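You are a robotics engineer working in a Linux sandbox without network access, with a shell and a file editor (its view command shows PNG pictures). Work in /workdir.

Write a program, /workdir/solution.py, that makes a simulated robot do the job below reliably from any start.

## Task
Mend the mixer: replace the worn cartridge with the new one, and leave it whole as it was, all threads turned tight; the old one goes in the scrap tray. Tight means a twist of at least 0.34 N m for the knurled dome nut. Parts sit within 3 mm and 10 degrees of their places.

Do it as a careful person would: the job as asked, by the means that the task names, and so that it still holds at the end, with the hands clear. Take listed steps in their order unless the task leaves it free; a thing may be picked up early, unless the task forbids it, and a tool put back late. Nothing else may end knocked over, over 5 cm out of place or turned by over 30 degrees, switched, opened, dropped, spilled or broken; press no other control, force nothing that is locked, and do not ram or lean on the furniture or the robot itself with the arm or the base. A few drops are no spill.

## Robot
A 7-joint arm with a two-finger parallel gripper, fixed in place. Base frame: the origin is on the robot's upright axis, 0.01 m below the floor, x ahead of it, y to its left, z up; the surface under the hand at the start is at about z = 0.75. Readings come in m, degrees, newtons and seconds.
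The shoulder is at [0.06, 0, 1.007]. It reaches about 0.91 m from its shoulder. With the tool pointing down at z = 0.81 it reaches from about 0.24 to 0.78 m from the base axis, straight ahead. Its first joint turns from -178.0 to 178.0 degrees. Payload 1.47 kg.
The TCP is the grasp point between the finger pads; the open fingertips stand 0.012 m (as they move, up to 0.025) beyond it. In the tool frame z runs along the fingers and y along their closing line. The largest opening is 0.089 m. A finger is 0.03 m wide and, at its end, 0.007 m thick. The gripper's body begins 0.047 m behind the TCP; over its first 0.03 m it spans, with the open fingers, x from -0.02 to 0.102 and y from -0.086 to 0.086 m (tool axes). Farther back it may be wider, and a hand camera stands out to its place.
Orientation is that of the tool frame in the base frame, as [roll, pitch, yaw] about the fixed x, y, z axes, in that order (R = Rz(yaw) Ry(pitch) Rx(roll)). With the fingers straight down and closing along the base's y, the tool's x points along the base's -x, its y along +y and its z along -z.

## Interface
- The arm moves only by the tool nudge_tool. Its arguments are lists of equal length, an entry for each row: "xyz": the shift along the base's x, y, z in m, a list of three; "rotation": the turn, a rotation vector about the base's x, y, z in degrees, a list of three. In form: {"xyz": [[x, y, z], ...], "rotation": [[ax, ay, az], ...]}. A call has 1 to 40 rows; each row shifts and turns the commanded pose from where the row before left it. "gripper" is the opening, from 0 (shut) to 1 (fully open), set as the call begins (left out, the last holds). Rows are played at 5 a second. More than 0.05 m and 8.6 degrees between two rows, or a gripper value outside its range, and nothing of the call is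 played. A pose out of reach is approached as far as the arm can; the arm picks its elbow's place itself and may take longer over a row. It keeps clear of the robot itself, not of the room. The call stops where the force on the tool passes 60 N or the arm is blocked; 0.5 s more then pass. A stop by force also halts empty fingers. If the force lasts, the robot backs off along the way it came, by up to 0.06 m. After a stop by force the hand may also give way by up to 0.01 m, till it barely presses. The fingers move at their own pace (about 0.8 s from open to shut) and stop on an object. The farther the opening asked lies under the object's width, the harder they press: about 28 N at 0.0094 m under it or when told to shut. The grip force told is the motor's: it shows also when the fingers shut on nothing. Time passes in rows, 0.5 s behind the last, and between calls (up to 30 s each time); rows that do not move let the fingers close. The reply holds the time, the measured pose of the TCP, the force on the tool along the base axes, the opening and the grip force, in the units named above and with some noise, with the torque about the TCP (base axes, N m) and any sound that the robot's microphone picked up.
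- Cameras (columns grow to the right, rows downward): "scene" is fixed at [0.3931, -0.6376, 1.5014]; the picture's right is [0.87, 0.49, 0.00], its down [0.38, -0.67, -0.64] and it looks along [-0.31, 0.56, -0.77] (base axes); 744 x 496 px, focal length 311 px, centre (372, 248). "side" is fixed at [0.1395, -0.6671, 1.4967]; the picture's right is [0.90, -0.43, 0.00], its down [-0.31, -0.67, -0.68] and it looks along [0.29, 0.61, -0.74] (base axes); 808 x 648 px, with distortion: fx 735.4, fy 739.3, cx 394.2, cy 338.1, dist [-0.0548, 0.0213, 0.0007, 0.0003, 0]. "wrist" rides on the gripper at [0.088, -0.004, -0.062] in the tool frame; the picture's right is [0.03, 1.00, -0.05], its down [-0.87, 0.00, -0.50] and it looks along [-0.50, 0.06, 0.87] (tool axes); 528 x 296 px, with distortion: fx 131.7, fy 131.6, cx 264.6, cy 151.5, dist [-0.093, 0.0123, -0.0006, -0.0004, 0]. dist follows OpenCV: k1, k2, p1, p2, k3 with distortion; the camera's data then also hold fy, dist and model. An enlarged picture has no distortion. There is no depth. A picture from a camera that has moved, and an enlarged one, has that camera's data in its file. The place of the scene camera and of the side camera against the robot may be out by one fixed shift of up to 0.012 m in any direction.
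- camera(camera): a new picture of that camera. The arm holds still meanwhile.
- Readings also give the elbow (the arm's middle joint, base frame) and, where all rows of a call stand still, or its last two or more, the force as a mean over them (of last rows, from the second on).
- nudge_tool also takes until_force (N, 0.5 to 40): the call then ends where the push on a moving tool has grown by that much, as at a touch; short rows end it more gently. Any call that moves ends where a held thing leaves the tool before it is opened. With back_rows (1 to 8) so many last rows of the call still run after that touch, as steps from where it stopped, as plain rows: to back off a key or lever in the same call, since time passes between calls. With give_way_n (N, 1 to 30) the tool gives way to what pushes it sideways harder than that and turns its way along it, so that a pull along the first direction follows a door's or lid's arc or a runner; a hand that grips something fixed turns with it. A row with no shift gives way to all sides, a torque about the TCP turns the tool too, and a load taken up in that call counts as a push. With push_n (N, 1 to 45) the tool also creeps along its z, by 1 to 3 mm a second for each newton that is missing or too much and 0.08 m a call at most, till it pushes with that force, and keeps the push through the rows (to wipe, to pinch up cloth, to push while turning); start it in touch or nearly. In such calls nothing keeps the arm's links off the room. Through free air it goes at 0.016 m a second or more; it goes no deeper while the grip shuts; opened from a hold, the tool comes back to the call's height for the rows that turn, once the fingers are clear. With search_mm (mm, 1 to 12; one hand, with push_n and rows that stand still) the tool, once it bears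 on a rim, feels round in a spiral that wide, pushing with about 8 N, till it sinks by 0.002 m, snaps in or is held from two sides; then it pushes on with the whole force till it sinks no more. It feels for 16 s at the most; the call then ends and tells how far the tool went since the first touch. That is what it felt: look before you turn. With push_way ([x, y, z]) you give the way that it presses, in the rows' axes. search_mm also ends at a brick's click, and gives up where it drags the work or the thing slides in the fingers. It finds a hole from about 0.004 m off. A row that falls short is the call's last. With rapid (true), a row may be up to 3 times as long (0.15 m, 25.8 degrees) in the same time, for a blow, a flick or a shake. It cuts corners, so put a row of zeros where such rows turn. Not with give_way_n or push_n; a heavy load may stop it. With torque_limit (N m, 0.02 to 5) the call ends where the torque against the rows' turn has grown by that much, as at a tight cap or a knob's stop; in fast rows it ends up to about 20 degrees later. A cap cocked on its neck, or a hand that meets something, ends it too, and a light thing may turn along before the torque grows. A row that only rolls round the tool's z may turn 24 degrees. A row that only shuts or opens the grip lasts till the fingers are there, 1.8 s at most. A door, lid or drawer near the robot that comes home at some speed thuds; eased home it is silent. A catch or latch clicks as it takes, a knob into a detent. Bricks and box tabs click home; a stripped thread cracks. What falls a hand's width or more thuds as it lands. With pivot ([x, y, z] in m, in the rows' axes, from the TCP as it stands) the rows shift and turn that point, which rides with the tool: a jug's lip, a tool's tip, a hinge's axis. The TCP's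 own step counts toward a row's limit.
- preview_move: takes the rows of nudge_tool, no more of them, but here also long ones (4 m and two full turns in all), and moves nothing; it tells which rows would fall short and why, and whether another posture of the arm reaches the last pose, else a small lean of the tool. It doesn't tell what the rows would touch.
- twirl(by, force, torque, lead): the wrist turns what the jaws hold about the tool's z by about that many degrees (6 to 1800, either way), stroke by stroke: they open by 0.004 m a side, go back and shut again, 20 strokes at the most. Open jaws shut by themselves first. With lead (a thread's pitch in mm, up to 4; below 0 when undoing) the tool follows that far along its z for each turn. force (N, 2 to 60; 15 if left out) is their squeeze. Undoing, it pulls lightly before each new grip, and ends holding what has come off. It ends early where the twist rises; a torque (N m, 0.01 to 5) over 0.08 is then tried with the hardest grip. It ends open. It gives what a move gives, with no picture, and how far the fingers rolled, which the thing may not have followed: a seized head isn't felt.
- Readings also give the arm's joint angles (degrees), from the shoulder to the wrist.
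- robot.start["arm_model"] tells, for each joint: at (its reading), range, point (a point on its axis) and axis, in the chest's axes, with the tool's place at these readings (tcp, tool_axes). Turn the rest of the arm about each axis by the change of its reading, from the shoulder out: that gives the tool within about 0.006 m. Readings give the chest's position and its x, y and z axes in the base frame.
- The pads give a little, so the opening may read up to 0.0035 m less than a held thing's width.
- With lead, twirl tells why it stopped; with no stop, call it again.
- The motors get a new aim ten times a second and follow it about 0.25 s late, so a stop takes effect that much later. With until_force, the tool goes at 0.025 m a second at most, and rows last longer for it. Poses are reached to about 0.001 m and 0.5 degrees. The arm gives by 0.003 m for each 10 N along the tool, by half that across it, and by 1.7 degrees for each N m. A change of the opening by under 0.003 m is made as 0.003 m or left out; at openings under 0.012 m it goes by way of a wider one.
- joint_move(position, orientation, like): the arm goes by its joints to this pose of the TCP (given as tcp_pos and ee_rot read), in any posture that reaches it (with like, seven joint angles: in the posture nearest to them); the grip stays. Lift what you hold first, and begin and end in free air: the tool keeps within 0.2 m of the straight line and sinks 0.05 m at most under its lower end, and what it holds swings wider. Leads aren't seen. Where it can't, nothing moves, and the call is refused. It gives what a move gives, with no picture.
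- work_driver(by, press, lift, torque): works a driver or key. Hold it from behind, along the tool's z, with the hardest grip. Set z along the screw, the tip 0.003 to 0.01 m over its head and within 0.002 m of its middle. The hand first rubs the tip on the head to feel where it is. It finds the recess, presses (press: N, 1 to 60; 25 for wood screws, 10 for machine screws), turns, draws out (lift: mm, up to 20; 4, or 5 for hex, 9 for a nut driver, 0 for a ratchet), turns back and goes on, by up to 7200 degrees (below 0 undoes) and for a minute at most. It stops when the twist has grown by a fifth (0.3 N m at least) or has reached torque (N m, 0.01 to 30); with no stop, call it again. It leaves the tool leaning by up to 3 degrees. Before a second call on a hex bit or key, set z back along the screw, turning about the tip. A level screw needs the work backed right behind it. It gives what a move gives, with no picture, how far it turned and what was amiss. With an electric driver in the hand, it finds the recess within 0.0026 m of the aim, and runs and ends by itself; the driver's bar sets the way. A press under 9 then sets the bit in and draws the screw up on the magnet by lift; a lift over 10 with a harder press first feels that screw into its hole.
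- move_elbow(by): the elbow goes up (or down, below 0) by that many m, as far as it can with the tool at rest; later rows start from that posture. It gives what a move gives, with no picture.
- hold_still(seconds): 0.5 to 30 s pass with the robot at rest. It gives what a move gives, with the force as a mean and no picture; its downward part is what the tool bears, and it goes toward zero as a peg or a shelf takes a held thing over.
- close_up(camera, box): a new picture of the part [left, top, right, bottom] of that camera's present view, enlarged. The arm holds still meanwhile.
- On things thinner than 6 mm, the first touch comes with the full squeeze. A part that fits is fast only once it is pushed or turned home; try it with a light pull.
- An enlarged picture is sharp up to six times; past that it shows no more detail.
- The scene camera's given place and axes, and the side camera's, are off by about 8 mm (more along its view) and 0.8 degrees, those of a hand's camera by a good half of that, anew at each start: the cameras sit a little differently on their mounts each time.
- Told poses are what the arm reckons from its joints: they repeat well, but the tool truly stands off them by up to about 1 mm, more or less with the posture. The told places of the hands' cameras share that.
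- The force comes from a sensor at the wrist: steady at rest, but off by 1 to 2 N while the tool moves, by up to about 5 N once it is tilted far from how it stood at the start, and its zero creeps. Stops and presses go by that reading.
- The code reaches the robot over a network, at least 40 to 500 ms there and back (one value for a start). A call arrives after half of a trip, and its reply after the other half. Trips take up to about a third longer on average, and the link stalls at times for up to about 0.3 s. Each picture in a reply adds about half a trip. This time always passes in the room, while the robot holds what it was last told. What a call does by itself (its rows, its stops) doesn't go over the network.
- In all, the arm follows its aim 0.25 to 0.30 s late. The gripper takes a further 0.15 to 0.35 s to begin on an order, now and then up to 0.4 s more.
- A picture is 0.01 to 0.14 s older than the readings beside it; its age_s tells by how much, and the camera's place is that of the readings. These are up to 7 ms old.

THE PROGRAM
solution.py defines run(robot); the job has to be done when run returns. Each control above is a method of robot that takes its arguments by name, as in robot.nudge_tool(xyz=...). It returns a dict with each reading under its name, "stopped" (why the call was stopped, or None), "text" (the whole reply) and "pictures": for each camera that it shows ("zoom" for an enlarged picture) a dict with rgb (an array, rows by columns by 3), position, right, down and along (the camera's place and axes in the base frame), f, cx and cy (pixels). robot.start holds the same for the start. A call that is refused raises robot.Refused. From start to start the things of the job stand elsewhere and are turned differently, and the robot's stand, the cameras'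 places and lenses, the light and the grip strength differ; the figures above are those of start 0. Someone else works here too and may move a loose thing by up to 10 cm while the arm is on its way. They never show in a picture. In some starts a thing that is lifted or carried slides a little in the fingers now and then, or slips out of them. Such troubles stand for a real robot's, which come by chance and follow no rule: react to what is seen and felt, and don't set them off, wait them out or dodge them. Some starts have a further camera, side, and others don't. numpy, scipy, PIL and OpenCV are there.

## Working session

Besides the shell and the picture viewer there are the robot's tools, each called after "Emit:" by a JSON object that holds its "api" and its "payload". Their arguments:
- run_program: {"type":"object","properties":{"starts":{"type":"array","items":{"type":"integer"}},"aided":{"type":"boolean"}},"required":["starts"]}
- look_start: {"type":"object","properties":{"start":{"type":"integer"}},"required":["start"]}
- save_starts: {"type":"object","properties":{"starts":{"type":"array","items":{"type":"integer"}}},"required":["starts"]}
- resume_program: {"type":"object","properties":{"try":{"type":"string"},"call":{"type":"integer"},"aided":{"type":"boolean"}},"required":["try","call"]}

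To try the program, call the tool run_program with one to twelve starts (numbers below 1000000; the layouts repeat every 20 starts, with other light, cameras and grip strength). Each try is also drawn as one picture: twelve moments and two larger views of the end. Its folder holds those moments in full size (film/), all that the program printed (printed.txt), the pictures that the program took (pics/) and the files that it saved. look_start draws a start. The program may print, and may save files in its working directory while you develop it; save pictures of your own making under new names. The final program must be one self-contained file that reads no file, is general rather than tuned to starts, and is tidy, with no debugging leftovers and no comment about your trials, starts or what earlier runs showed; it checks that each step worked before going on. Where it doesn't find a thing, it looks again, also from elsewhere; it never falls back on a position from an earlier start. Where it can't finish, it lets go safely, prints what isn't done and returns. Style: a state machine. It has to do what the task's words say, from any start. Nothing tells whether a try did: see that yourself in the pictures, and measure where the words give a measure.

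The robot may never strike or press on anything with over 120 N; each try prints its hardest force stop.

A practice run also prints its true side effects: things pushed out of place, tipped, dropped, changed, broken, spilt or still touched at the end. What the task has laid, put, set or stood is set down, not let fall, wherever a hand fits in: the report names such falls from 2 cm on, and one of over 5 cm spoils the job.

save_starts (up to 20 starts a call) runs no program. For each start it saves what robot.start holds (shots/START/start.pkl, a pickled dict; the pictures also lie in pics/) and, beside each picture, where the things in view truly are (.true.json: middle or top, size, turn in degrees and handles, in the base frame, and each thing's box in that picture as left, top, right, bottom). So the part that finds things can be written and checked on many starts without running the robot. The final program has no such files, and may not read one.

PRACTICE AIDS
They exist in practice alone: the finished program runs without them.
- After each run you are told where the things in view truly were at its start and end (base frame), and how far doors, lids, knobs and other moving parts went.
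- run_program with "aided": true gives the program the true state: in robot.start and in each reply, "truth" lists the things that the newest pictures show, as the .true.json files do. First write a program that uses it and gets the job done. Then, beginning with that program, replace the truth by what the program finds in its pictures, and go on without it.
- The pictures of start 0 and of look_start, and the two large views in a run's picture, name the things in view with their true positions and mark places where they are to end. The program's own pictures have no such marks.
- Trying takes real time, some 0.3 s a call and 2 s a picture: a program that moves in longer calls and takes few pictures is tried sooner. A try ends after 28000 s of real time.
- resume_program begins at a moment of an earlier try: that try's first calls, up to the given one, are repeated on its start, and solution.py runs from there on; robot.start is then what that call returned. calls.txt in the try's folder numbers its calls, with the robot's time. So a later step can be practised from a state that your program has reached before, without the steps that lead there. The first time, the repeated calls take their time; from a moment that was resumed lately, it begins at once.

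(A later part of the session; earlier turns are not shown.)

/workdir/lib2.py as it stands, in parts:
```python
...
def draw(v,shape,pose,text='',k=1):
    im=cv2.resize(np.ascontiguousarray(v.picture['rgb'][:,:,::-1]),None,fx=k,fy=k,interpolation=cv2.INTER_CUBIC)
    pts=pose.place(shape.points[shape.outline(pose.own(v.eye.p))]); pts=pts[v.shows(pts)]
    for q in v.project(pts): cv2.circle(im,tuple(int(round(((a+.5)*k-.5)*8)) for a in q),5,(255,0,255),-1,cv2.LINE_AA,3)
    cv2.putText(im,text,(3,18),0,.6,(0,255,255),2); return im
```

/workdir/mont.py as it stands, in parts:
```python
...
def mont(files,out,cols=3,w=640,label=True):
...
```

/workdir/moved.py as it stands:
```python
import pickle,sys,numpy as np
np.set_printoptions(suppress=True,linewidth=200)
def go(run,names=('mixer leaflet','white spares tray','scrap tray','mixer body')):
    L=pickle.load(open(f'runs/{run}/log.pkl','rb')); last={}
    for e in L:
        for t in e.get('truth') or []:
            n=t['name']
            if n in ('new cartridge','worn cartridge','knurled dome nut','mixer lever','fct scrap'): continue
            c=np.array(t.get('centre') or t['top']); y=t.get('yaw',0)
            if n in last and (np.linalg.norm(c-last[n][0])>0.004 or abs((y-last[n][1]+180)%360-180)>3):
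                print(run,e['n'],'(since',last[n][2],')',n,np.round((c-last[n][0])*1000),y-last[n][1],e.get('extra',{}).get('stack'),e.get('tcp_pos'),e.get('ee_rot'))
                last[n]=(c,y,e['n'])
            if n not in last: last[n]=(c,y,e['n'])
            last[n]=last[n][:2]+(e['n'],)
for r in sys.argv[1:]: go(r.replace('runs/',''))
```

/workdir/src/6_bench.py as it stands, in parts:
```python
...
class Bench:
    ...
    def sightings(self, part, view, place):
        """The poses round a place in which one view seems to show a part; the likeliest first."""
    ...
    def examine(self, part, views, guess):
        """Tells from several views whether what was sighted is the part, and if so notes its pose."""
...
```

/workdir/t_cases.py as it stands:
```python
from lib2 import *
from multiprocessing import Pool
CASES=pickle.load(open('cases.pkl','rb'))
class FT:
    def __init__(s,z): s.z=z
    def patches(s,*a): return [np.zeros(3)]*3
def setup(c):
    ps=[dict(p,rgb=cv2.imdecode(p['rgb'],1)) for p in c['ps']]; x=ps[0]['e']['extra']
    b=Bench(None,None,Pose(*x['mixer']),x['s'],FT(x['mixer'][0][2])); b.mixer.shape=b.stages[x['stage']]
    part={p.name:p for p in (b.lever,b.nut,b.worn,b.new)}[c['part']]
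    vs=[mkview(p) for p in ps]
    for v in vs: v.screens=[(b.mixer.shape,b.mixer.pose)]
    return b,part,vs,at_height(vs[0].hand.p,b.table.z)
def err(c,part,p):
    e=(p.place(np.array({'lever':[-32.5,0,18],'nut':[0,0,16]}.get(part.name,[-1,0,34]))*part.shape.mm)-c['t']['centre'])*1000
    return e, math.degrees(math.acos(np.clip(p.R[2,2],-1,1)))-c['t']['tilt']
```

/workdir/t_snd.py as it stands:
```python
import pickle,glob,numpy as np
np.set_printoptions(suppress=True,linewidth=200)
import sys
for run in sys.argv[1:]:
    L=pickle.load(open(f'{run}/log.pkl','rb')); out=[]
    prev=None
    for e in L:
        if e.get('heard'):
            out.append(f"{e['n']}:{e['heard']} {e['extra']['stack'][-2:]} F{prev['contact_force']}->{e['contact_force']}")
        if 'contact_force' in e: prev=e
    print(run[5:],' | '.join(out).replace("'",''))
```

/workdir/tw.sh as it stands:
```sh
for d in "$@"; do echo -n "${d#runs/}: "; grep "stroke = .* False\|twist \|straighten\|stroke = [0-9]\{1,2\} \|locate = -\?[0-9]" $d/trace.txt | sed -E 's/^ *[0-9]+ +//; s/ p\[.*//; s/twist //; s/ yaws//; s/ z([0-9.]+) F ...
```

```bash
cd /workdir && grep -n -A32 'insert_new' runs/023_start34/trace.txt | cut -c1-200 | head -60; grep -h 'examine = True.*new cart' runs/02[13]*/trace.txt | sed 's/.*yaw//; s/ true.*//' | sort -n | uniq -c
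```

```text
68: 196 insert_new 
69- 196   find new cartridge
70- 202       examine = True first 0.47 new cartridge m0.45 at [146.3 551.5 739.4] h-0.5 tilt0 ERR [0.3 0.5 0.1] yaw-1 truetilt0
71- 207       feel = False p[146.2 551.9 808.5] w-82 lean0.4 F[ 0.1 -0.1  0.2] T[-0.01  0.    0.02] gap30.0
72- 207     approach = new cartridge m0.53 d[-0.  0.  0.] p[146.2 551.9 808.5] w-82 lean0.4 F[ 0.1 -0.1  0.2] T[-0.01  0.    0.02] gap30.0
73- 209     pull = True p[145.9 552.5 813.1] w-82 lean0.4 F[-0.1 -0.5 -0.3] T[ 0.07 -0.01  0.01] gap8.4
74- 209   fit new cartridge 0.017
75- 212       find_mixer = mixer m0.46 at [514.3 423.8 735.4] h10.1 tilt0 ERR [0.6 0.4 0.7] yaw0 truetilt0
76- 214       feel = True p[514.6 423.8 880.9] w-33 lean0.6 F[0.  0.2 0.7] T[-0.03  0.02  0.  ] gap8.4
77- 215       check_hold = slide -0.1 new cartridge m0.31 at [514.5 423.5 811.8] h10.2 tilt0 ERR [-0.3 -0.7 -0.5] yaw-1 truetilt0
78- 215     = over seat 12.5 p[514.6 423.8 880.9] w-33 lean0.6 F[0.  0.2 0.7] T[-0.03  0.02  0.  ] gap8.4
79- 216   push_home 0.1369
80- 221       feel = True p[515.5 423.7 899.4] w-33 lean0.1 F[ 0.1 -0.2  0.8] T[0.   0.04 0.01] gap0.0
81- 226       press = 25.0 None p[515.6 423.8 894.7] w-33 lean0.2 F[ 1.4  1.1 23.8] T[0.02 0.13 0.01] gap0.0
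82- 230       press = 1.0 None p[515.5 423.6 894.7] w-33 lean0.4 F[ 0.6 -0.1  0.6] T[0.08 0.06 0.  ] gap0.0
83- 232       feel = True p[515.2 423.7 894.6] w-33 lean0.4 F[ 0.2 -0.1 -0.3] T[0.   0.01 0.01] gap0.0
84- 240       !! press: stopped in row 4: the arm was blocked; the commanded pose is now the measured one gap 0.0 F [-0.2 -0.5 44.6  0.  -0.   0. ]
85- 240 recover 
86: 242 insert_new 
87- 242   find new cartridge
88- 250       examine = True first 0.56 new cartridge m0.52 at [514.3 423.9 799.8] h10.9 tilt0 ERR [ 0.4 -0.3  0.5] yaw-0 truetilt0
89- 255       feel = False p[514.3 424.3 868.7] w-32 lean0.1 F[-0.1  0.1  0.1] T[-0.03 -0.01  0.01] gap30.8
90- 255     approach = new cartridge m0.51 d[0.2 0.1 0. ] p[514.3 424.3 868.7] w-32 lean0.1 F[-0.1  0.1  0.1] T[-0.03 -0.01  0.01] gap30.8
91- 263     pull = True p[514.4 424.5 895.7] w-32 lean0.1 F[ 0.4 -0.1 -0.4] T[0.01 0.08 0.  ] gap8.4
92- 263   fit new cartridge 0.017
93- 266       find_mixer = mixer m0.46 at [514.7 424.2 735.4] h10.6 tilt0 ERR [-0.1 -0.4  0.7] yaw1 truetilt0
94- 268       feel = True p[514.4 423.9 881.3] w-33 lean0.1 F[0.6 0.7 1.1] T[-0.09  0.03  0.01] gap8.4
95- 269       check_hold = slide -0.7 new cartridge m0.32 at [514.6 423.6 812.8] h10.6 tilt0 ERR [ 0.6 -0.5  0.5] yaw-0 truetilt0
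96- 269     = over seat 13.5 p[514.4 423.9 881.3] w-33 lean0.1 F[0.6 0.7 1.1] T[-0.09  0.03  0.01] gap8.4
97- 270   push_home 0.1369
98- 275       feel = True p[514.2 424.3 899.7] w-33 lean0.2 F[ 0.  -0.4  0.8] T[0.   0.03 0.  ] gap0.0
99- 280       press = 25.0 None p[514.7 423.5 894.8] w-32 lean0.2 F[ 0.7  0.1 24.2] T[-0.03  0.04  0.  ] gap0.0
100- 284       press = 1.0 None p[514.4 423.3 894.9] w-32 lean0.2 F[-0.   0.2  0.4] T[-0.05 -0.02 -0.01] gap0.0
101- 286       feel = True p[514.7 423.9 894.8] w-32 lean0.2 F[-0.3  0.1  0.6] T[-0.08  0.04  0.  ] gap0.0
102- 293       !! press: stopped in row 5: the arm was blocked; the commanded pose is now the measured one gap 0.0 F [-2.  -0.5 46.4 -0.1  0.1  0. ]
103- 293 recover 
104: 295 insert_new 
105- 295   find new cartridge
106- 303       examine = True first 0.53 new cartridge m0.51 at [514.5 423.6 800.1] h10.5 tilt0 ERR [-0.4  0.5  0.8] yaw-1 truetilt2
107- 308       feel = False p[514.4 424.  868.8] w-33 lean0.1 F[0.2 0.2 0.1] T[-0.02  0.03  0.  ] gap30.4
108- 308     approach = new cartridge m0.45 d[-0.1 -0.   0. ] p[514.4 424.  868.8] w-33 lean0.1 F[0.2 0.2 0.1] T[-0.02  0.03  0.  ] gap30.4
109- 316     pull = True p[515.2 424.1 897.5] w-32 lean0.3 F[ 0.   0.1 -0.1] T[-0.02 -0.    0.  ] gap8.4
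110- 316   fit new cartridge 0.017
111- 319       find_mixer = mixer m0.45 at [515.3 425.  735.4] h10.9 tilt0 ERR [0.6 0.3 0.7] yaw-0 truetilt0
112- 321       feel = True p[515.6 424.4 881.1] w-32 lean0.0 F[0.2 0.1 0.9] T[ 0.04 -0.01  0.01] gap8.4
113- 322       check_hold = slide 0.1 new cartridge m0.41 at [515.4 424.5 811.8] h11.0 tilt0 ERR [-0.4  0.3 -0.5] yaw-0 truetilt0
114- 322     = over seat 12.5 p[515.6 424.4 881.1] w-32 lean0.0 F[0.2 0.1 0.9] T[ 0.04 -0.01  0.01] gap8.4
115- 323   push_home 0.1369
116- 328       feel = True p[515.5 424.5 899.3] w-32 lean0.0 F[-0.3  0.1  0.8] T[-0.01  0.    0.  ] gap0.0
117- 333       press = 25.0 None p[515.7 425.1 894.5] w-32 lean0.1 F[ 0.3  1.  23.8] T[ 0.   -0.06 -0.01] gap0.0
118- 337       press = 1.0 None p[515.3 424.6 894.8] w-32 lean0.0 F[-0.1  0.2  0.8] T[ 0.01 -0.04  0.01] gap0.0
119- 339       feel = True p[515.3 424.7 894.7] w-32 lean0.1 F[-0.2 -0.5  0.5] T[ 0.02  0.02 -0.01] gap0.0
120- 347       !! press: stopped in row 4: the arm was blocked; the commanded pose is now the measured one gap 0.0 F [-3.2 -2.6 46.4  0.1  0.   0. ]
121- 347 recover 
122: 349 insert_new 
123- 349   find new cartridge
124- 357       examine = True first 0.56 new cartridge m0.52 at [515.9 424.5 800. ] h12.0 tilt0 ERR [0.  0.3 0.7] yaw1 truetilt0
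125- 362       feel = False p[516.3 424.6 868.9] w-31 lean0.1 F[0.  0.2 0.1] T[-0.02  0.01  0.02] gap30.0
126- 362     approach = new cartridge m0.47 d[-0.1  0.   0. ] p[516.3 424.6 868.9] w-31 lean0.1 F[0.  0.2 0.1] T[-0.02  0.01  0.02] gap30.0
127- 370     pull = True p[516.3 424.8 894.9] w-31 lean0.4 F[-0.3 -0.  -0.5] T[ 0.   -0.02  0.  ] gap8.4
     16 -1
     11 -0
      9 0
     14 1
      3 2
      1 3
```

```bash
cd /workdir && cat > t_c4.py <<'E'
from t_cases import *
ims=[]
for c in CASES:
    if (c['run'],c['n']) in (('023_start34',202),('023_start34',43)):
        b,part,vs,place=setup(c); sh=part.shape
        print(c['t'],b.table.z,b.scale)
        g=next(b.sightings(part,vs[0],place))
        print(b.examine(part,vs,g),part.pose.match,part.pose.heading)
        ims+=[draw(v,sh,part.pose,k=2) for v in vs]
mont(ims,'m.png',3,660)
E
python3 t_c4.py
```

```text
{'name': 'new cartridge', 'centre': [0.145, 0.551, 0.771], 'size': [0.033, 0.035, 0.063], 'yaw': -90.0, 'tilt': 0, 'foot_top_z': [0.739, 0.803], 'n': 43} 0.7353740773051575 0.9308826270030067
True 0.4454433530583103 -1.241365858050325
{'name': 'new cartridge', 'centre': [0.145, 0.551, 0.771], 'size': [0.033, 0.035, 0.063], 'yaw': -90.0, 'tilt': 0, 'foot_top_z': [0.739, 0.803], 'n': 202} 0.7353740773051575 0.9308826270030067
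True 0.4464088940913638 -4.628611565479819
```

View /workdir/m.png

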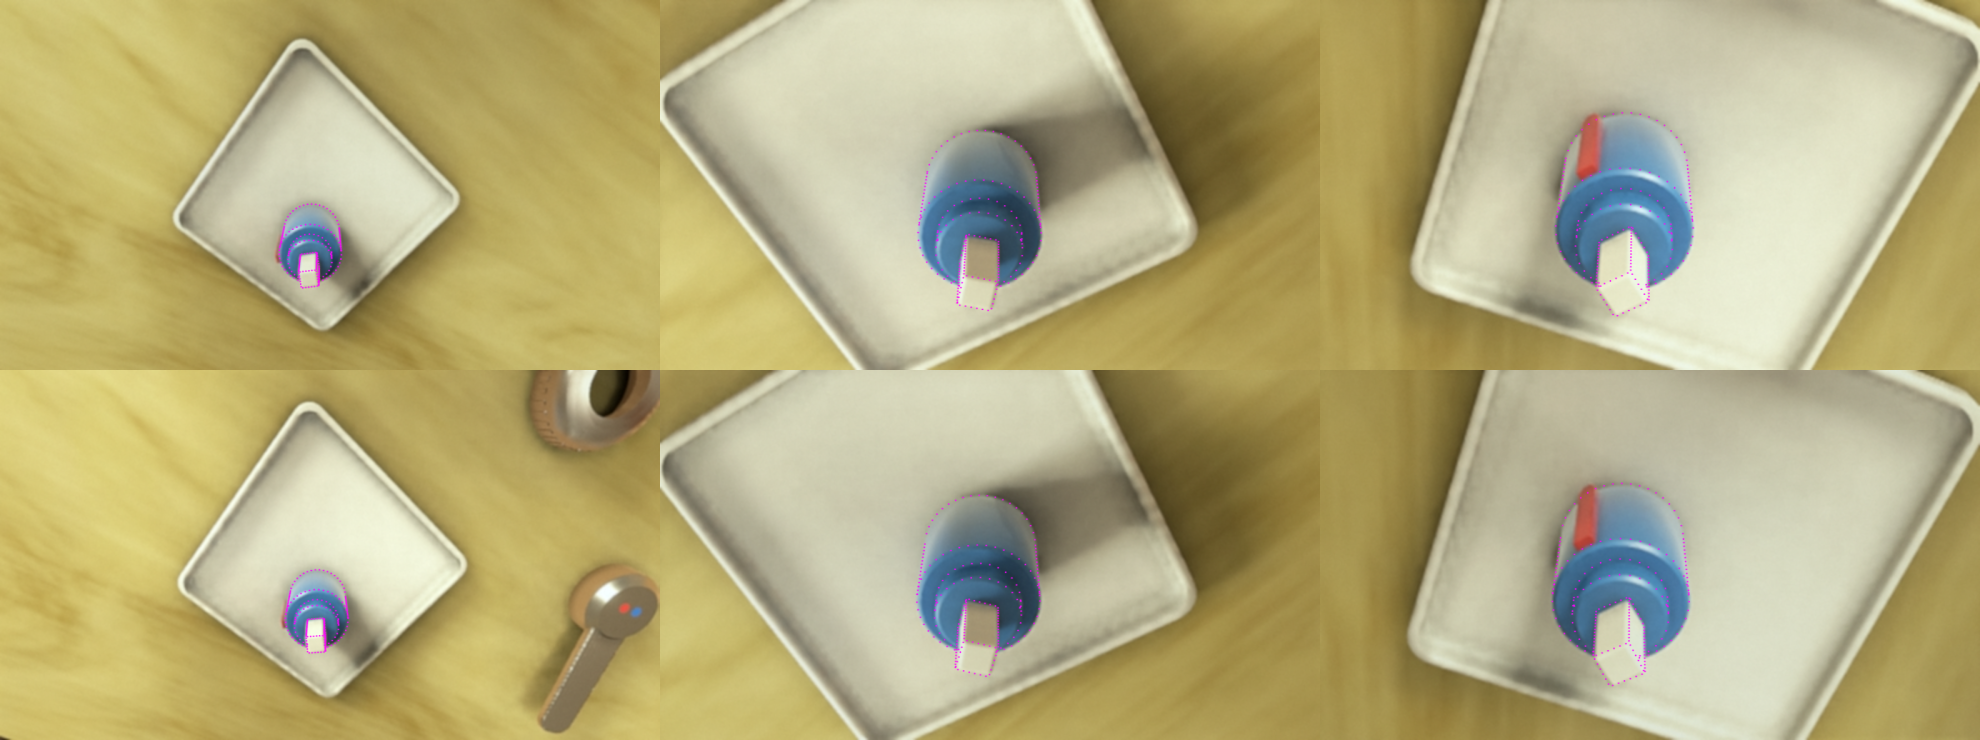

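Emit:
{"api": "run_program", "payload": {"starts": [34,21,22,24,25,27,28,29,30,32,33,36], "aided": true}}

```text
start 34: the program ran to its end; ended at 1034 s after 437 calls; force stops 0; side effects: none; picture: runs/025_start34/film.png
truly, at the start (base frame, m): mixer body middle [0.479, 0.415, 0.778], turned -77.0 degrees; new cartridge middle [0.145, 0.551, 0.771], turned -90.0 degrees; knurled dome nut middle [0.509, 0.422, 0.83], turned -77.0 degrees; mixer lever middle [0.479, 0.415, 0.864], turned -77.0 degrees; fct scrap top [0.601, 0.224, 0.739], turned -32.0 degrees; white spares tray middle [0.15, 0.566, 0.741], turned -50.0 degrees
truly, at the end (base frame, m): mixer body middle [0.485, 0.418, 0.778], turned -79.0 degrees; new cartridge middle [0.514, 0.424, 0.831], turned -78.0 degrees; knurled dome nut middle [0.515, 0.425, 0.83], turned -100.0 degrees; mixer lever middle [0.486, 0.418, 0.864], turned -78.0 degrees; worn cartridge middle [0.599, 0.224, 0.771], turned -68.0 degrees; fct scrap top [0.601, 0.224, 0.739], turned -32.0 degrees; mixer leaflet middle [0.568, 0.623, 0.866], turned -35.0 degrees; scrap tray middle [0.601, 0.224, 0.746], turned -32.0 degrees
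The nut is tightened to 0.54 N m.
Could not put the lever on: the lever has moved.
The mixer is mended, and the worn cartridge lies in the scrap tray.
calls 437 wall 1184

start 21: the program ran to its end; ended at 870 s after 412 calls; force stops 0; side effects: none; picture: runs/025_start21/film.png
truly, at the start (base frame, m): mixer body middle [0.447, -0.091, 0.789], turned -68.0 degrees; new cartridge middle [0.408, 0.158, 0.78], turned -97.0 degrees; knurled dome nut middle [0.479, -0.078, 0.847], turned -121.0 degrees; mixer lever middle [0.447, -0.09, 0.884], turned -68.0 degrees; fct scrap top [0.424, -0.403, 0.744], turned -70.0 degrees; scrap tray middle [0.424, -0.403, 0.751], turned -70.0 degrees
truly, at the end (base frame, m): mixer body middle [0.45, -0.088, 0.789], turned -68.0 degrees; new cartridge middle [0.48, -0.075, 0.847], turned -68.0 degrees; knurled dome nut middle [0.481, -0.075, 0.846], turned -27.0 degrees; mixer lever middle [0.45, -0.088, 0.884], turned -67.0 degrees; worn cartridge middle [0.423, -0.402, 0.78], turned -138.0 degrees; fct scrap top [0.424, -0.403, 0.744], turned -70.0 degrees; mixer leaflet middle [0.753, -0.044, 0.866], turned -81.0 degrees; white spares tray middle [0.435, 0.166, 0.746], turned -76.0 degrees; scrap tray middle [0.424, -0.403, 0.751], turned -70.0 degrees
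The nut is tightened to 0.47 N m.
The mixer is mended, and the worn cartridge lies in the scrap tray.
calls 412 wall 1031

start 22: the program ran to its end; ended at 999 s after 426 calls; force stops 0; side effects: none; picture: runs/025_start22/film.png
truly, at the start (base frame, m): mixer body middle [0.441, 0.184, 0.783], turned -44.0 degrees; new cartridge middle [0.357, 0.388, 0.775], turned 101.0 degrees; knurled dome nut middle [0.464, 0.208, 0.839], turned -44.0 degrees; mixer lever middle [0.441, 0.184, 0.876], turned -44.0 degrees; fct scrap top [0.636, -0.151, 0.74], turned -62.0 degrees; scrap tray middle [0.636, -0.151, 0.746], turned -62.0 degrees
truly, at the end (base frame, m): mixer body middle [0.439, 0.183, 0.783], turned -45.0 degrees; new cartridge middle [0.462, 0.206, 0.841], turned -45.0 degrees; knurled dome nut middle [0.463, 0.207, 0.839], turned -29.0 degrees; mixer lever middle [0.439, 0.184, 0.876], turned -46.0 degrees; worn cartridge middle [0.634, -0.15, 0.774], turned -105.0 degrees; fct scrap top [0.636, -0.151, 0.74], turned -62.0 degrees; mixer leaflet middle [0.739, 0.295, 0.868], turned -54.0 degrees; white spares tray middle [0.353, 0.38, 0.742], turned -34.0 degrees
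The nut is tightened to 0.44 N m.
The mixer is mended, and the worn cartridge lies in the scrap tray.
calls 426 wall 1176

start 24: the program ran to its end; ended at 1008 s after 438 calls; force stops 0; side effects: none; picture: runs/025_start24/film.png
truly, at the start (base frame, m): mixer body middle [0.488, -0.191, 0.783], turned -67.0 degrees; new cartridge middle [0.393, 0.121, 0.775], turned 98.0 degrees; knurled dome nut middle [0.518, -0.179, 0.837], turned -67.0 degrees; mixer lever middle [0.488, -0.191, 0.873], turned -67.0 degrees; fct scrap top [0.452, -0.456, 0.741], turned -67.0 degrees; scrap tray middle [0.452, -0.456, 0.747], turned -67.0 degrees; mixer leaflet middle [0.763, -0.198, 0.861], turned -90.0 degrees
truly, at the end (base frame, m): mixer body middle [0.488, -0.189, 0.783], turned -67.0 degrees; new cartridge middle [0.517, -0.177, 0.839], turned -68.0 degrees; knurled dome nut middle [0.518, -0.176, 0.837], turned 26.0 degrees; mixer lever middle [0.488, -0.189, 0.873], turned -67.0 degrees; worn cartridge middle [0.45, -0.454, 0.774], turned -139.0 degrees; fct scrap top [0.452, -0.456, 0.741], turned -67.0 degrees; mixer leaflet middle [0.763, -0.198, 0.861], turned -90.0 degrees; scrap tray middle [0.452, -0.456, 0.747], turned -67.0 degrees; white spares tray middle [0.399, 0.111, 0.743], turned -68.0 degrees
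The nut is tightened to 0.68 N m.
The mixer is mended, and the worn cartridge lies in the scrap tray.
calls 438 wall 1164

start 25: the program ran to its end; ended at 995 s after 380 calls; force stops 0; side effects: none; picture: runs/025_start25/film.png
truly, at the start (base frame, m): mixer body middle [0.427, 0.122, 0.79], turned -61.0 degrees; new cartridge middle [0.366, 0.319, 0.782], turned -49.0 degrees; knurled dome nut middle [0.455, 0.137, 0.846], turned -109.0 degrees; mixer lever middle [0.427, 0.122, 0.88], turned -61.0 degrees; fct scrap top [0.668, -0.223, 0.749], turned -90.0 degrees; white spares tray middle [0.394, 0.326, 0.75], turned -31.0 degrees; mixer leaflet middle [0.763, 0.2, 0.87], turned -59.0 degrees
truly, at the end (base frame, m): mixer body middle [0.427, 0.122, 0.79], turned -60.0 degrees; new cartridge middle [0.454, 0.137, 0.846], turned -61.0 degrees; knurled dome nut middle [0.455, 0.138, 0.844], turned -62.0 degrees; mixer lever middle [0.427, 0.122, 0.88], turned -60.0 degrees; worn cartridge middle [0.666, -0.223, 0.782], turned -110.0 degrees; fct scrap top [0.668, -0.223, 0.749], turned -90.0 degrees; white spares tray middle [0.394, 0.326, 0.75], turned -31.0 degrees; mixer leaflet middle [0.763, 0.2, 0.87], turned -59.0 degrees
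The nut is tightened to 0.58 N m.
The mixer is mended, and the worn cartridge lies in the scrap tray.
calls 380 wall 1119

start 27: the program ran to its end; ended at 900 s after 397 calls; force stops 0; side effects: none; picture: runs/025_start27/film.png
truly, at the start (base frame, m): mixer body middle [0.38, 0.341, 0.784], turned -7.0 degrees; new cartridge middle [0.136, 0.438, 0.775], turned -80.0 degrees; knurled dome nut middle [0.384, 0.376, 0.843], turned -7.0 degrees; mixer lever middle [0.38, 0.342, 0.882], turned -7.0 degrees; fct scrap top [0.507, 0.185, 0.739], turned -26.0 degrees; mixer leaflet middle [0.487, 0.629, 0.867], turned -31.0 degrees; white spares tray middle [0.151, 0.451, 0.741], turned -21.0 degrees
truly, at the end (base frame, m): mixer body middle [0.377, 0.342, 0.784], turned -10.0 degrees; new cartridge middle [0.383, 0.375, 0.845], turned -10.0 degrees; knurled dome nut middle [0.383, 0.377, 0.843], turned 76.0 degrees; mixer lever middle [0.377, 0.342, 0.882], turned -9.0 degrees; worn cartridge middle [0.506, 0.186, 0.775], turned -67.0 degrees; fct scrap top [0.507, 0.185, 0.739], turned -26.0 degrees; mixer leaflet middle [0.487, 0.629, 0.867], turned -31.0 degrees; scrap tray middle [0.507, 0.185, 0.745], turned -26.0 degrees; white spares tray middle [0.151, 0.451, 0.741], turned -21.0 degrees
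The nut is tightened to 0.57 N m.
The mixer is mended, and the worn cartridge lies in the scrap tray.
calls 397 wall 1022

start 28: the program ran to its end; ended at 965 s after 408 calls; force stops 0; side effects: none; picture: runs/025_start28/film.png
truly, at the start (base frame, m): mixer body middle [0.518, 0.089, 0.787], turned -41.0 degrees; new cartridge middle [0.38, 0.305, 0.779], turned 66.0 degrees; knurled dome nut middle [0.538, 0.112, 0.839], turned 121.0 degrees; mixer lever middle [0.518, 0.089, 0.873], turned -41.0 degrees; fct scrap top [0.677, -0.094, 0.747], turned -71.0 degrees; scrap tray middle [0.677, -0.094, 0.754], turned -71.0 degrees
truly, at the end (base frame, m): mixer body middle [0.518, 0.09, 0.787], turned -45.0 degrees; new cartridge middle [0.539, 0.111, 0.84], turned -45.0 degrees; knurled dome nut middle [0.54, 0.111, 0.839], turned -91.0 degrees; mixer lever middle [0.519, 0.089, 0.873], turned -44.0 degrees; worn cartridge middle [0.676, -0.095, 0.779], turned -98.0 degrees; fct scrap top [0.677, -0.094, 0.747], turned -71.0 degrees; scrap tray middle [0.677, -0.094, 0.754], turned -71.0 degrees; mixer leaflet middle [0.739, 0.371, 0.867], turned -48.0 degrees; white spares tray middle [0.379, 0.333, 0.749], turned -2.0 degrees
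The nut is tightened to 0.53 N m.
The mixer is mended, and the worn cartridge lies in the scrap tray.
calls 408 wall 1144

start 29: the program ran to its end; ended at 976 s after 464 calls; force stops 0; side effects: none; picture: runs/025_start29/film.png
truly, at the start (base frame, m): mixer body middle [0.446, 0.291, 0.778], turned -73.0 degrees; new cartridge middle [0.271, 0.421, 0.769], turned -130.0 degrees; knurled dome nut middle [0.478, 0.301, 0.834], turned -73.0 degrees; mixer lever middle [0.446, 0.291, 0.871], turned -73.0 degrees; fct scrap top [0.628, 0.125, 0.735], turned -46.0 degrees; scrap tray middle [0.628, 0.125, 0.742], turned -46.0 degrees
truly, at the end (base frame, m): mixer body middle [0.443, 0.296, 0.778], turned -76.0 degrees; new cartridge middle [0.474, 0.304, 0.835], turned -75.0 degrees; knurled dome nut middle [0.475, 0.304, 0.834], turned -163.0 degrees; mixer lever middle [0.443, 0.295, 0.871], turned -75.0 degrees; worn cartridge middle [0.626, 0.125, 0.769], turned -78.0 degrees; fct scrap top [0.628, 0.125, 0.735], turned -46.0 degrees; mixer leaflet middle [0.586, 0.562, 0.861], turned -38.0 degrees; scrap tray middle [0.628, 0.125, 0.742], turned -46.0 degrees; white spares tray middle [0.245, 0.425, 0.737], turned -34.0 degrees
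The nut is tightened to 0.57 N m.
The mixer is mended, and the worn cartridge lies in the scrap tray.
calls 464 wall 1182

start 30: the program ran to its end; ended at 860 s after 404 calls; force stops 0; side effects: none; picture: runs/025_start30/film.png
truly, at the start (base frame, m): mixer body middle [0.473, -0.267, 0.782], turned -96.0 degrees; new cartridge middle [0.444, 0.025, 0.772], turned 0.0 degrees; knurled dome nut middle [0.508, -0.271, 0.84], turned -96.0 degrees; mixer lever middle [0.473, -0.268, 0.879], turned -96.0 degrees; fct scrap top [0.446, -0.478, 0.737], turned -98.0 degrees; scrap tray middle [0.446, -0.478, 0.744], turned -98.0 degrees; mixer leaflet middle [0.733, -0.199, 0.857], turned -95.0 degrees
truly, at the end (base frame, m): mixer body middle [0.473, -0.266, 0.782], turned -94.0 degrees; new cartridge middle [0.506, -0.268, 0.842], turned -94.0 degrees; knurled dome nut middle [0.508, -0.269, 0.84], turned -56.0 degrees; mixer lever middle [0.474, -0.265, 0.879], turned -96.0 degrees; worn cartridge middle [0.445, -0.476, 0.773], turned -141.0 degrees; fct scrap top [0.446, -0.478, 0.737], turned -98.0 degrees; mixer leaflet middle [0.733, -0.199, 0.857], turned -95.0 degrees; scrap tray middle [0.446, -0.478, 0.744], turned -98.0 degrees; white spares tray middle [0.471, 0.04, 0.738], turned -82.0 degrees
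The nut is tightened to 0.51 N m.
The mixer is mended, and the worn cartridge lies in the scrap tray.
calls 404 wall 980

start 32: the program ran to its end; ended at 1254 s after 604 calls; force stops 0; side effects: none; picture: runs/025_start32/film.png
truly, at the start (base frame, m): mixer body middle [0.479, 0.465, 0.781], turned -51.0 degrees; new cartridge middle [0.325, 0.428, 0.773], turned 68.0 degrees; knurled dome nut middle [0.504, 0.485, 0.835], turned -51.0 degrees; mixer lever middle [0.479, 0.465, 0.871], turned -51.0 degrees; fct scrap top [0.674, 0.097, 0.74], turned -36.0 degrees; white spares tray middle [0.308, 0.422, 0.741], turned -36.0 degrees
truly, at the end (base frame, m): mixer body middle [0.48, 0.464, 0.781], turned -49.0 degrees; new cartridge middle [0.504, 0.484, 0.836], turned -49.0 degrees; knurled dome nut middle [0.505, 0.485, 0.835], turned 94.0 degrees; mixer lever middle [0.481, 0.464, 0.871], turned -49.0 degrees; worn cartridge middle [0.671, 0.096, 0.773], turned -81.0 degrees; fct scrap top [0.674, 0.097, 0.74], turned -36.0 degrees; mixer leaflet middle [0.677, 0.573, 0.861], turned -43.0 degrees; white spares tray middle [0.308, 0.422, 0.741], turned -36.0 degrees
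Could not lay the nut aside: it slipped out of the fingers.
Could not check the nut is off: it is still on the mixer.
Could not scrap the worn cartridge: it slipped out of the fingers.
Could not start the nut: it slipped out of the fingers.
Could not check the nut is down: it is not on its seat.
The nut is tightened to 0.48 N m.
Could not put the lever on: it slipped out of the fingers.
The mixer is mended, and the worn cartridge lies in the scrap tray.
calls 604 wall 1427

start 33: the program ran to its end; ended at 990 s after 408 calls; force stops 0; side effects: none; picture: runs/025_start33/film.png
truly, at the start (base frame, m): mixer body middle [0.45, 0.308, 0.789], turned -33.0 degrees; new cartridge middle [0.159, 0.509, 0.78], turned -86.0 degrees; knurled dome nut middle [0.468, 0.336, 0.845], turned -33.0 degrees; mixer lever middle [0.45, 0.308, 0.882], turned -33.0 degrees; fct scrap top [0.64, 0.161, 0.745], turned -21.0 degrees; scrap tray middle [0.64, 0.161, 0.753], turned -21.0 degrees
truly, at the end (base frame, m): mixer body middle [0.448, 0.308, 0.789], turned -33.0 degrees; new cartridge middle [0.465, 0.335, 0.846], turned -33.0 degrees; knurled dome nut middle [0.466, 0.335, 0.845], turned -153.0 degrees; mixer lever middle [0.448, 0.307, 0.882], turned -33.0 degrees; worn cartridge middle [0.638, 0.161, 0.78], turned -75.0 degrees; fct scrap top [0.64, 0.161, 0.745], turned -21.0 degrees; mixer leaflet middle [0.64, 0.604, 0.873], turned -38.0 degrees; scrap tray middle [0.64, 0.161, 0.753], turned -21.0 degrees
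The nut is tightened to 0.62 N m.
The mixer is mended, and the worn cartridge lies in the scrap tray.
calls 408 wall 1154

start 36: the program ran to its end; ended at 901 s after 382 calls; force stops 0; side effects: none; picture: runs/025_start36/film.png
truly, at the start (base frame, m): mixer body middle [0.594, 0.204, 0.787], turned -21.0 degrees; new cartridge middle [0.359, 0.403, 0.778], turned 126.0 degrees; knurled dome nut middle [0.606, 0.235, 0.842], turned 25.0 degrees; mixer lever middle [0.594, 0.204, 0.878], turned -21.0 degrees; fct scrap top [0.668, -0.059, 0.744], turned -103.0 degrees; white spares tray middle [0.35, 0.419, 0.746], turned -23.0 degrees
truly, at the end (base frame, m): mixer body middle [0.593, 0.206, 0.787], turned -21.0 degrees; new cartridge middle [0.605, 0.235, 0.843], turned -21.0 degrees; knurled dome nut middle [0.605, 0.236, 0.842], turned -48.0 degrees; mixer lever middle [0.594, 0.206, 0.878], turned -21.0 degrees; worn cartridge middle [0.667, -0.059, 0.778], turned -96.0 degrees; fct scrap top [0.668, -0.059, 0.744], turned -103.0 degrees; mixer leaflet middle [0.76, 0.374, 0.867], turned -59.0 degrees; scrap tray middle [0.668, -0.059, 0.75], turned -103.0 degrees; white spares tray middle [0.35, 0.419, 0.746], turned -23.0 degrees
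The nut is tightened to 0.54 N m.
The mixer is mended, and the worn cartridge lies in the scrap tray.
calls 382 wall 1061
```

```bash
cd /workdir && cp -r src src_025 && sh tw.sh runs/025* | cut -c1-260; python3 moved.py runs/025* | cut -c1-200 | head -30; python3 t_snd.py runs/025* | cut -c1-250
```

```text
025_start21: stroke = 16 True -38/-67|stroke = 24 True -14/-67|stroke = -270 False 43/-68|locate = -0.8|0.47 43/-68 874.8 24|0.41 43/-68 874.3 24|0.41 43/-68 874.0 23|0.43 42/-68 873.8 28|0.34 42/-68 873.8 28|0.45 42/-68 873.8 28|0.54 41/-68 873.9 28|straighte
025_start22: stroke = 16 True 16/-44|stroke = 24 True 39/-44|stroke = -270 False 22/-45|locate = -0.4|0.28 20/-45 867.4 27|0.34 18/-45 867.3 27|0.44 17/-45 867.1 26|0.44 17/-45 866.4 25|0.41 17/-45 865.9 24|0.29 17/-45 865.3 26|0.07 17/-45 862.2 19|0.37 17/-45
025_start24: stroke = 16 True 15/-66|stroke = 24 True 38/-66|stroke = -270 False 102/-67|locate = -0.0|0.37 101/-67 865.7 25|0.39 99/-67 865.7 25|0.30 97/-67 865.7 25|0.68 96/-67 865.6 24|0.71 94/-67 865.6 24|straighten |
025_start25: stroke = 16 True -32/-61|stroke = 24 True -8/-61|stroke = -270 False 7/-60|locate = -0.2|0.26 6/-60 872.9 27|0.36 4/-60 872.9 27|0.36 3/-60 872.7 26|0.38 3/-60 872.7 24|0.26 3/-60 872.4 28|0.38 2/-60 872.1 28|0.45 2/-60 872.2 28|0.58 1/-60 872.2 2
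025_start27: stroke = 16 True 16/-7|stroke = 24 True 41/-8|stroke = -270 False 91/-9|locate = -0.1|0.43 90/-10 872.9 24|0.57 89/-10 872.9 28|0.64 87/-10 872.8 28|straighten |
025_start28: stroke = 16 True 177/-41|stroke = 24 True -159/-41|stroke = -270 False -42/-44|locate = -0.0|0.02 -41/-45 866.6 24|0.15 -41/-45 866.2 26|0.19 -41/-45 866.3 26|0.36 -42/-45 866.3 26|0.44 -43/-45 866.3 26|0.53 -44/-45 866.2 26|0.60 -45/-45 866.1 26|
025_start29: stroke = 16 True 17/-73|stroke = 24 True 40/-73|stroke = -270 False -77/-75|locate = -0.1|0.04 -74/-75 863.9 26|0.08 -76/-75 863.9 26|0.10 -77/-75 863.8 25|0.19 -79/-75 863.8 25|0.20 -81/-75 863.5 25|0.34 -82/-75 863.1 24|0.38 -83/-75 862.0 25|0.5
025_start30: stroke = 16 True 16/-95|stroke = 24 True 39/-95|stroke = -270 False 44/-94|locate = -0.3|0.31 42/-94 868.2 26|0.44 41/-94 868.2 27|0.51 39/-94 868.1 25|0.59 38/-94 867.9 24|straighten |
025_start32: stroke = 16 True 16/-51|stroke = 24 True 40/-51|locate = 4.5|stroke = 16 False -50/-49|stroke = 24 False -49/-49|stroke = 16 True -49/-49|stroke = 24 False -50/-49|stroke = 16 False -49/-49|stroke = 24 True -25/-49|stroke = -270 False 150/-49|loca
025_start33: stroke = 16 True 15/-32|stroke = 24 True 38/-31|stroke = -270 False -113/-33|locate = -0.1|0.39 -114/-33 873.8 25|0.45 -115/-33 873.6 24|0.30 -116/-33 873.6 24|0.62 -118/-33 873.5 27|0.76 -119/-33 873.4 27|straighten |
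025_start34: stroke = 16 True 16/-77|stroke = 24 True 40/-77|stroke = -270 False -13/-78|locate = -0.4|0.27 -15/-78 858.3 26|0.34 -16/-78 858.3 25|0.38 -16/-78 857.7 25|0.35 -17/-78 857.4 24|0.32 -17/-78 857.4 27|0.44 -19/-78 857.4 27|0.33 -19/-78 857.5 27|0.2
025_start36: stroke = 16 True 62/-21|stroke = 24 True 86/-21|stroke = -270 False -21/-21|locate = -0.2|0.22 -20/-21 870.1 25|0.36 -22/-21 870.0 24|0.46 -23/-21 870.0 26|0.54 -24/-21 870.0 26|0.67 -26/-21 870.0 26|straighten |
025_start21 149 (since 148 ) mixer body [3. 3. 0.] -1.0 ['unscrew_nut', 'stroke'] [0.4814, -0.0778, 0.8585] [-179.6, -0.3, -55.6]
025_start28 111 (since 110 ) mixer body [-1.  2.  0.] -4.0 ['unscrew_nut', 'pull', 'press'] [0.5386, 0.1135, 0.8522] [179.9, 0.1, 148.5]
025_start29 209 (since 208 ) mixer body [2. 0. 0.] 4.0 ['pull_worn', 'pull'] [0.4799, 0.3035, 0.8792] [180.0, 0.1, 18.6]
025_start29 220 (since 219 ) mixer body [3. 2. 2.] 0.0 ['pull_worn', 'pull'] [0.48, 0.304, 0.8839] [-179.9, -0.5, 18.5]
025_start29 233 (since 232 ) mixer body [-4.  0. -2.] -2.0 ['pull_worn', 'pull', 'press'] [0.4794, 0.3033, 0.8892] [-179.8, 0.1, 18.2]
025_start29 370 (since 369 ) mixer body [-2.  2.  0.] -4.0 ['screw_nut', 'stroke'] [0.4773, 0.3041, 0.844] [180.0, 0.4, 39.1]
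025_start34 121 (since 120 ) mixer body [2. 1. 4.] -1.0 ['unscrew_nut', 'pull'] [0.5101, 0.422, 0.8476] [-179.8, 0.4, 178.0]
025_start34 124 (since 123 ) mixer body [ 1.  0. -4.] 0.0 ['unscrew_nut'] [0.509, 0.422, 0.8425] [-179.8, 0.1, 178.0]
025_start34 172 (since 171 ) mixer body [3. 2. 2.] -1.0 ['pull_worn', 'pull'] [0.513, 0.4223, 0.8736] [-179.6, -0.3, 10.8]
025_start21 54:pop [pull_lever, pull] F[-0.2, 0.2, 0.1]->[-0.9, 1.1, -0.6] | 402:snap [push_home, push] F[-3.0, 0.1, 17.6]->[-3.2, 0.8, 23.7]
025_start22 58:pop [pull_lever, pull] F[-0.1, -0.1, 0.1]->[-0.3, 0.2, -0.3] | 416:snap [push_home, push] F[0.4, -0.4, 16.0]->[0.8, 0.5, 21.7]
025_start24 51:pop [pull_lever] F[0.3, 0.0, 0.2]->[1.9, -2.1, 0.0] | 426:snap [push_home, push] F[-1.1, 0.0, 32.5]->[-4.0, 0.3, 40.9]
025_start25 54:pop [pull_lever, pull] F[2.2, -1.8, 0.2]->[0.3, 0.0, -1.2] | 368:snap [fit_lever, press] F[0.3, -0.1, -0.1]->[0.0, 1.0, 6.0]
025_start27 54:pop [pull_lever, pull] F[0.4, -0.3, 0.2]->[0.3, -0.3, -0.9] | 387:snap [push_home, push] F[-0.1, -0.5, 16.6]->[-0.7, -1.5, 24.2]
025_start28 52:pop [pull_lever, pull] F[-0.2, -0.2, 0.4]->[-1.8, 0.2, 0.7] | 395:snap [fit_lever, press] F[-0.8, -0.4, 9.2]->[1.6, 1.1, 8.3]
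025_start29 60:pop [pull_lever, pull] F[-0.1, 0.4, 0.2]->[-0.1, 0.3, -0.7] | 451:snap [push_home, push] F[-2.4, -2.1, 34.3]->[-2.5, -2.1, 40.1]
025_start30 56:pop [pull_lever, pull] F[0.0, 0.0, 0.2]->[-1.6, 1.2, 0.5] | 394:snap [push_home, push] F[-2.7, 1.4, 9.2]->[-2.0, 1.4, 15.3]
025_start32 64:pop [pull_lever, pull] F[2.6, -0.1, 0.2]->[0.3, -0.6, -0.8] | 302:thud [scrap_worn, find_tray] F[-0.1, 0.3, -0.7]->[-0.1, 0.0, -0.1] | 592:snap [push_home, push] F[-1.5, -1.1, 34.7]->[-0.7, -0.6, 41.1]
025_start33 54:pop [pull_lever, pull] F[0.3, -0.2, 0.1]->[-0.1, -0.5, -0.3] | 396:snap [push_home, push] F[-2.3, -2.9, 33.0]->[-3.7, -4.1, 41.4]
025_start34 52:pop [pull_lever, pull] F[0.2, -0.9, 0.6]->[-0.5, -3.0, -1.2] | 425:snap [fit_lever, press] F[0.3, -1.4, 0.5]->[1.2, -1.7, 7.8]
025_start36 54:pop [pull_lever, pull] F[-3.0, -0.1, 1.1]->[-0.8, 0.0, -0.2] | 370:snap [fit_lever, press] F[-0.3, 0.8, 0.9]->[-0.8, 0.3, 8.5]
```

```bash
cd /workdir && grep -vE 'press =|twist|feel =|stroke =' runs/025_start32/trace.txt | cut -c1-170 | sed -n 18,130p
```

```text
  80     locate = inf
  80 unscrew_nut 
  82     find_mixer = mixer m0.45 at [503.4 485.2 735.3] h38.7 tilt0 ERR [-0.4  0.3 -0.2] yaw-0 truetilt0
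  87     approach = mixer m0.41 d[-0.2 -0.1  0. ] p[503.6 485.7 843. ] w-9 lean0.1 F[-0.1 -0.1  0.1] T[-0.03 -0.02  0.  ] gap65.6
 120     pull = False p[505.3 486.9 847.8] w135 lean0.4 F[3.5 2.4 0.7] T[0.62 0.01 0.03] gap50.0
 135     pull = False p[504.3 485.8 848.8] w135 lean0.1 F[-1.7 -2.9 -0. ] T[-0.19  0.11 -0.01] gap50.0
 148     pull = False p[504.  485.7 848.6] w135 lean0.4 F[2.5 3.4 0. ] T[-0.11  0.1   0.01] gap50.0
 161     pull = False p[504.4 485.8 848. ] w135 lean0.4 F[2.6 2.4 0.1] T[-0.11  0.08  0.03] gap50.0
 172     pull = True p[503.4 485.3 856.6] w135 lean0.2 F[-0.   0.  -2.1] T[ 0.   -0.02 -0.01] gap50.0
 172 lay_aside 
 172   lay 
 172       choose = 3 of 540 merit 0.049 clear 0.026 r 0.49
 173     !! lay: it slipped out of the fingers gap 0.0015 F [ 0.  -0.  -0.2  0.   0.   0. ]
 173 recover 
 175 check_off nut
 175     find nut
 183         examine = True first 0.42 nut m0.49 at [504.7 485.7 823. ] h39.6 tilt0 ERR [-0.3 -0.3 -0.4] yaw51 truetilt0
 183     locate = 4.5
 183   !! check_off: it is still on the mixer gap 0.0887 F [-0.1  0.1  0.   0.  -0.   0. ]
 183 recover 
 185 unscrew_nut 
 187     find_mixer = mixer m0.38 at [504.2 485.5 735.3] h40.7 tilt0 ERR [-0.9 -0.2 -0.2] yaw-0 truetilt0
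 192     approach = mixer m0.34 d[-0.1 -0.1  0. ] p[503.7 485.5 843.2] w-7 lean0.2 F[-0.1 -0.3  0.2] T[0.05 0.   0.  ] gap66.0
 272     pull = True p[504.8 486.2 857. ] w135 lean0.1 F[ 0.1  0.  -2.2] T[-0.02  0.02 -0.02] gap50.0
 272 lay_aside 
 272   lay 
 272       choose = 3 of 540 merit 0.049 clear 0.026 r 0.49
 278     = p[443.2 305.3 809.3] w-30 lean0.1 F[-0.2  0.1  2.5] T[-0.03  0.03 -0.01] gap71.6
 278 check_off nut
 278     find nut
 285         examine = True first 0.44 nut m0.42 at [443.  305.5 734.3] h4.6 tilt0 ERR [-1.  -0.5 -1. ] yaw-106 truetilt0
 285     locate = inf
 285 pull_worn 
 287     find_mixer = mixer m0.48 at [504.5 485.8 735.3] h40.8 tilt0 ERR [-0.6 -0.  -0.2] yaw-0 truetilt0
 292     approach = mixer m0.49 d[-0.2 -0.1  0. ] p[504.9 485.8 874.6] w-7 lean0.2 F[-0.1  0.   0.2] T[ 0.   -0.02  0.  ] gap23.6
 300     pull = True p[505.4 486.2 901.7] w-7 lean0.3 F[ 0.  -0.1 -0.6] T[ 0.05  0.01 -0.01] gap8.8
 300 scrap_worn 
 302     !! find_tray: it slipped out of the fingers gap 0.0 F [-0.2 -0.3  0.1  0.  -0.  -0. ]
 302 recover 
 304 pull_worn 
 304   find worn cartridge
 312       examine = True first 0.42 worn cartridge m0.43 at [628.4 168.5 735.3] h15.9 tilt0 ERR [-0.5  0.2 -0.4] yaw1 truetilt0
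 312     choose = 0 of 16 merit -0.000 clear 0.074 r 0.59
 317     approach = worn cartridge m0.49 d[-0.1 -0.4  0. ] p[628.9 168.4 807. ] w-1 lean0.2 F[-0.2 -0.1  0.1] T[ 0.02 -0.01  0.01] gap24.0
 319     pull = True p[629.8 169.  811.8] w-1 lean0.2 F[-0.1 -0.1 -0.5] T[ 0.02  0.05 -0.01] gap8.8
 319 scrap_worn 
 324     find_tray = [0.671 0.097 0.735] [0.674, 0.097, 0.74]
 324   lay 
 324       choose = 4 of 9 merit 0.000 clear 0.093 r 0.62
 329     = p[671.8  96.6 863.9] w-0 lean0.0 F[-0.3 -0.1  1. ] T[ 0.02 -0.01 -0.01] gap31.3
 329   find worn cartridge
 338       examine = True first 0.55 worn cartridge m0.54 at [671.8  96.7 739.2] h9.2 tilt0 ERR [-0.1  0.5 -0.5] yaw0 truetilt0
 340     find_tray = [0.672 0.097 0.735] [0.674, 0.097, 0.74]
 340 insert_new 
 340   find new cartridge
 346       examine = True first 0.53 new cartridge m0.44 at [323.7 428.9 739.1] h155.9 tilt0 ERR [-0.4  0.5 -0.6] yaw-2 truetilt0
 346     choose = 0 of 4 merit -0.003 clear 0.045 r 0.50
 351     approach = new cartridge m0.46 d[-0.  0.  0.] p[324.  428.8 810.8] w97 lean0.1 F[-0.2 -0.3  0.2] T[ 0.   -0.01  0.  ] gap24.0
 353     pull = True p[324.2 429.6 814.4] w97 lean0.1 F[-0.1 -0.3 -0.2] T[ 0.   -0.01 -0.01] gap8.8
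 353   fit new cartridge 0.017
 356       find_mixer = mixer m0.50 at [504.2 485.6 735.3] h40.8 tilt0 ERR [-0.9 -0.2 -0.2] yaw-0 truetilt0
 359       check_hold = True slide -1.1 new cartridge m0.31 at [504.8 485.6 815.8] h40.9 tilt0 ERR [ 0.  -0.1  1.1] yaw-0 truetilt0
 359     = over seat 13.3 p[504.5 485.1 886.2] w-7 lean0.0 F[ 0.3  0.9 -1.1] T[ 0.03 -0.04  0.  ] gap8.8
 360   push_home 0.1369
 375       push = 25.0 p[503.7 485.2 894.9] w-7 lean0.3 F[0.  0.1 0.2] T[-0.01  0.    0.  ] gap0.0
 377     = over -0.0 []
 377 start_nut 
 377   find nut
 386       examine = True first 0.46 nut m0.43 at [443.1 305.7 734.4] h-1.2 tilt0 ERR [-0.9 -0.3 -0.9] yaw-112 truetilt0
 386     choose = 1 of 33 merit -0.001 clear 0.024 r 0.49
 391     approach = nut m0.40 d[-0.2 -0.6  0. ] p[443.6 305.4 759.1] w-20 lean0.2 F[-0.  -0.2  0.2] T[0.03 0.   0.  ] gap66.0
 393     pull = True p[444.7 306.2 762.7] w-20 lean0.2 F[ 0.  -0.2 -2.1] T[0.04 0.01 0.  ] gap50.8
 393   fit nut 0.0065
 394       !! find_mixer: it slipped out of the fingers gap 0.0136 F [-0.1 -0.   0.1  0.   0.  -0. ]
 394 recover 
 396 check_down 
 396     find nut
 405         examine = True first 0.42 nut m0.44 at [446.9 308.7 734.1] h2.6 tilt0 ERR [-0.1 -0.3 -1.2] yaw-111 truetilt0
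 405     locate = inf
 405   !! check_down: it is not on its seat gap 0.0887 F [ 0.1  0.1  0.3 -0.   0.   0. ]
 405 recover 
 407 free_nut 
 407 start_nut 
 407   find nut
 413       examine = True first 0.42 nut m0.43 at [446.8 308.8 734.1] h-14.5 tilt0 ERR [-0.2 -0.2 -1.2] yaw-129 truetilt0
 413     choose = 15 of 33 merit -0.004 clear 0.026 r 0.49
 418     approach = nut m0.51 d[0.2 0.3 0. ] p[446.8 309.  759.4] w-113 lean0.1 F[-0.2 -0.1  0.3] T[ 0.01 -0.01 -0.01] gap65.6
 420     pull = True p[447.7 309.3 762.6] w-113 lean0.1 F[-0.2 -0.1 -1.9] T[-0.02 -0.01 -0.01] gap50.3
 420   fit nut 0.0065
 423       find_mixer = mixer m0.51 at [503.9 485.6 735.3] h40.8 tilt0 ERR [-1.2 -0.2 -0.2] yaw-0 truetilt0
 426       check_hold = True slide -0.1 nut m0.27 at [505.3 485.6 823.2] h40.5 tilt0 ERR [ 0.3 -0.4 -0.1] yaw171 truetilt0
 426     = over seat 4.7 p[505.  485.6 847.7] w-7 lean0.1 F[ 0.8  1.4 -2.4] T[0.09 0.01 0.01] gap50.3
 433 screw_nut 
 486 check_down 
 486     find nut
 493         examine = True first 0.50 nut m0.41 at [504.2 484.9 818.7] h4.2 tilt0 ERR [-0.8 -0.1 -0.6] yaw173 truetilt0
 493     locate = 0.2
 493 tighten_nut 
 493   wrench 0.1085 26
 495       find_mixer = mixer m0.48 at [504.  485.  735.3] h40.9 tilt0 ERR [-0.   0.2 -0.2] yaw-0 truetilt0
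 500       approach = mixer m0.42 d[-0.   0.1  0. ] p[503.9 484.8 843.1] w-6 lean0.1 F[-0.   0.1  0.2] T[-0.07 -0.02 -0.01] gap65.6
 519     = 0.48
 519 straighten 
 522     find_mixer = mixer m0.48 at [504.  485.1 735.3] h40.9 tilt0 ERR [-0.1  0.3 -0.2] yaw-0 truetilt0
 522 fit_lever 
 522   find lever
 528       examine = True first 0.49 lever m0.45 at [591.2 290.6 733.8] h28.5 tilt0 ERR [-0.7  0.4 -1.6] yaw-0 truetilt0
 528     choose = 0 of 21 merit -0.000 clear 0.048 r 0.61
 533     approach = lever m0.52 d[-0.1 -0.3  0. ] p[591.5 290.3 759.5] w0 lean0.1 F[-0.  -0.1  0.3] T[0.01 0.   0.  ] gap55.6
 535     pull = True p[592.6 290.7 765.8] w0 lean0.2 F[-0.2  0.  -0.4] T[-0.   -0.03  0.  ] gap40.8
 535   fit lever 0.007
 536       !! find_mixer: it slipped out of the fingers gap 0.0296 F [-0.3  0.2 -0.1 -0.  -0.   0. ]
 536 recover 
```

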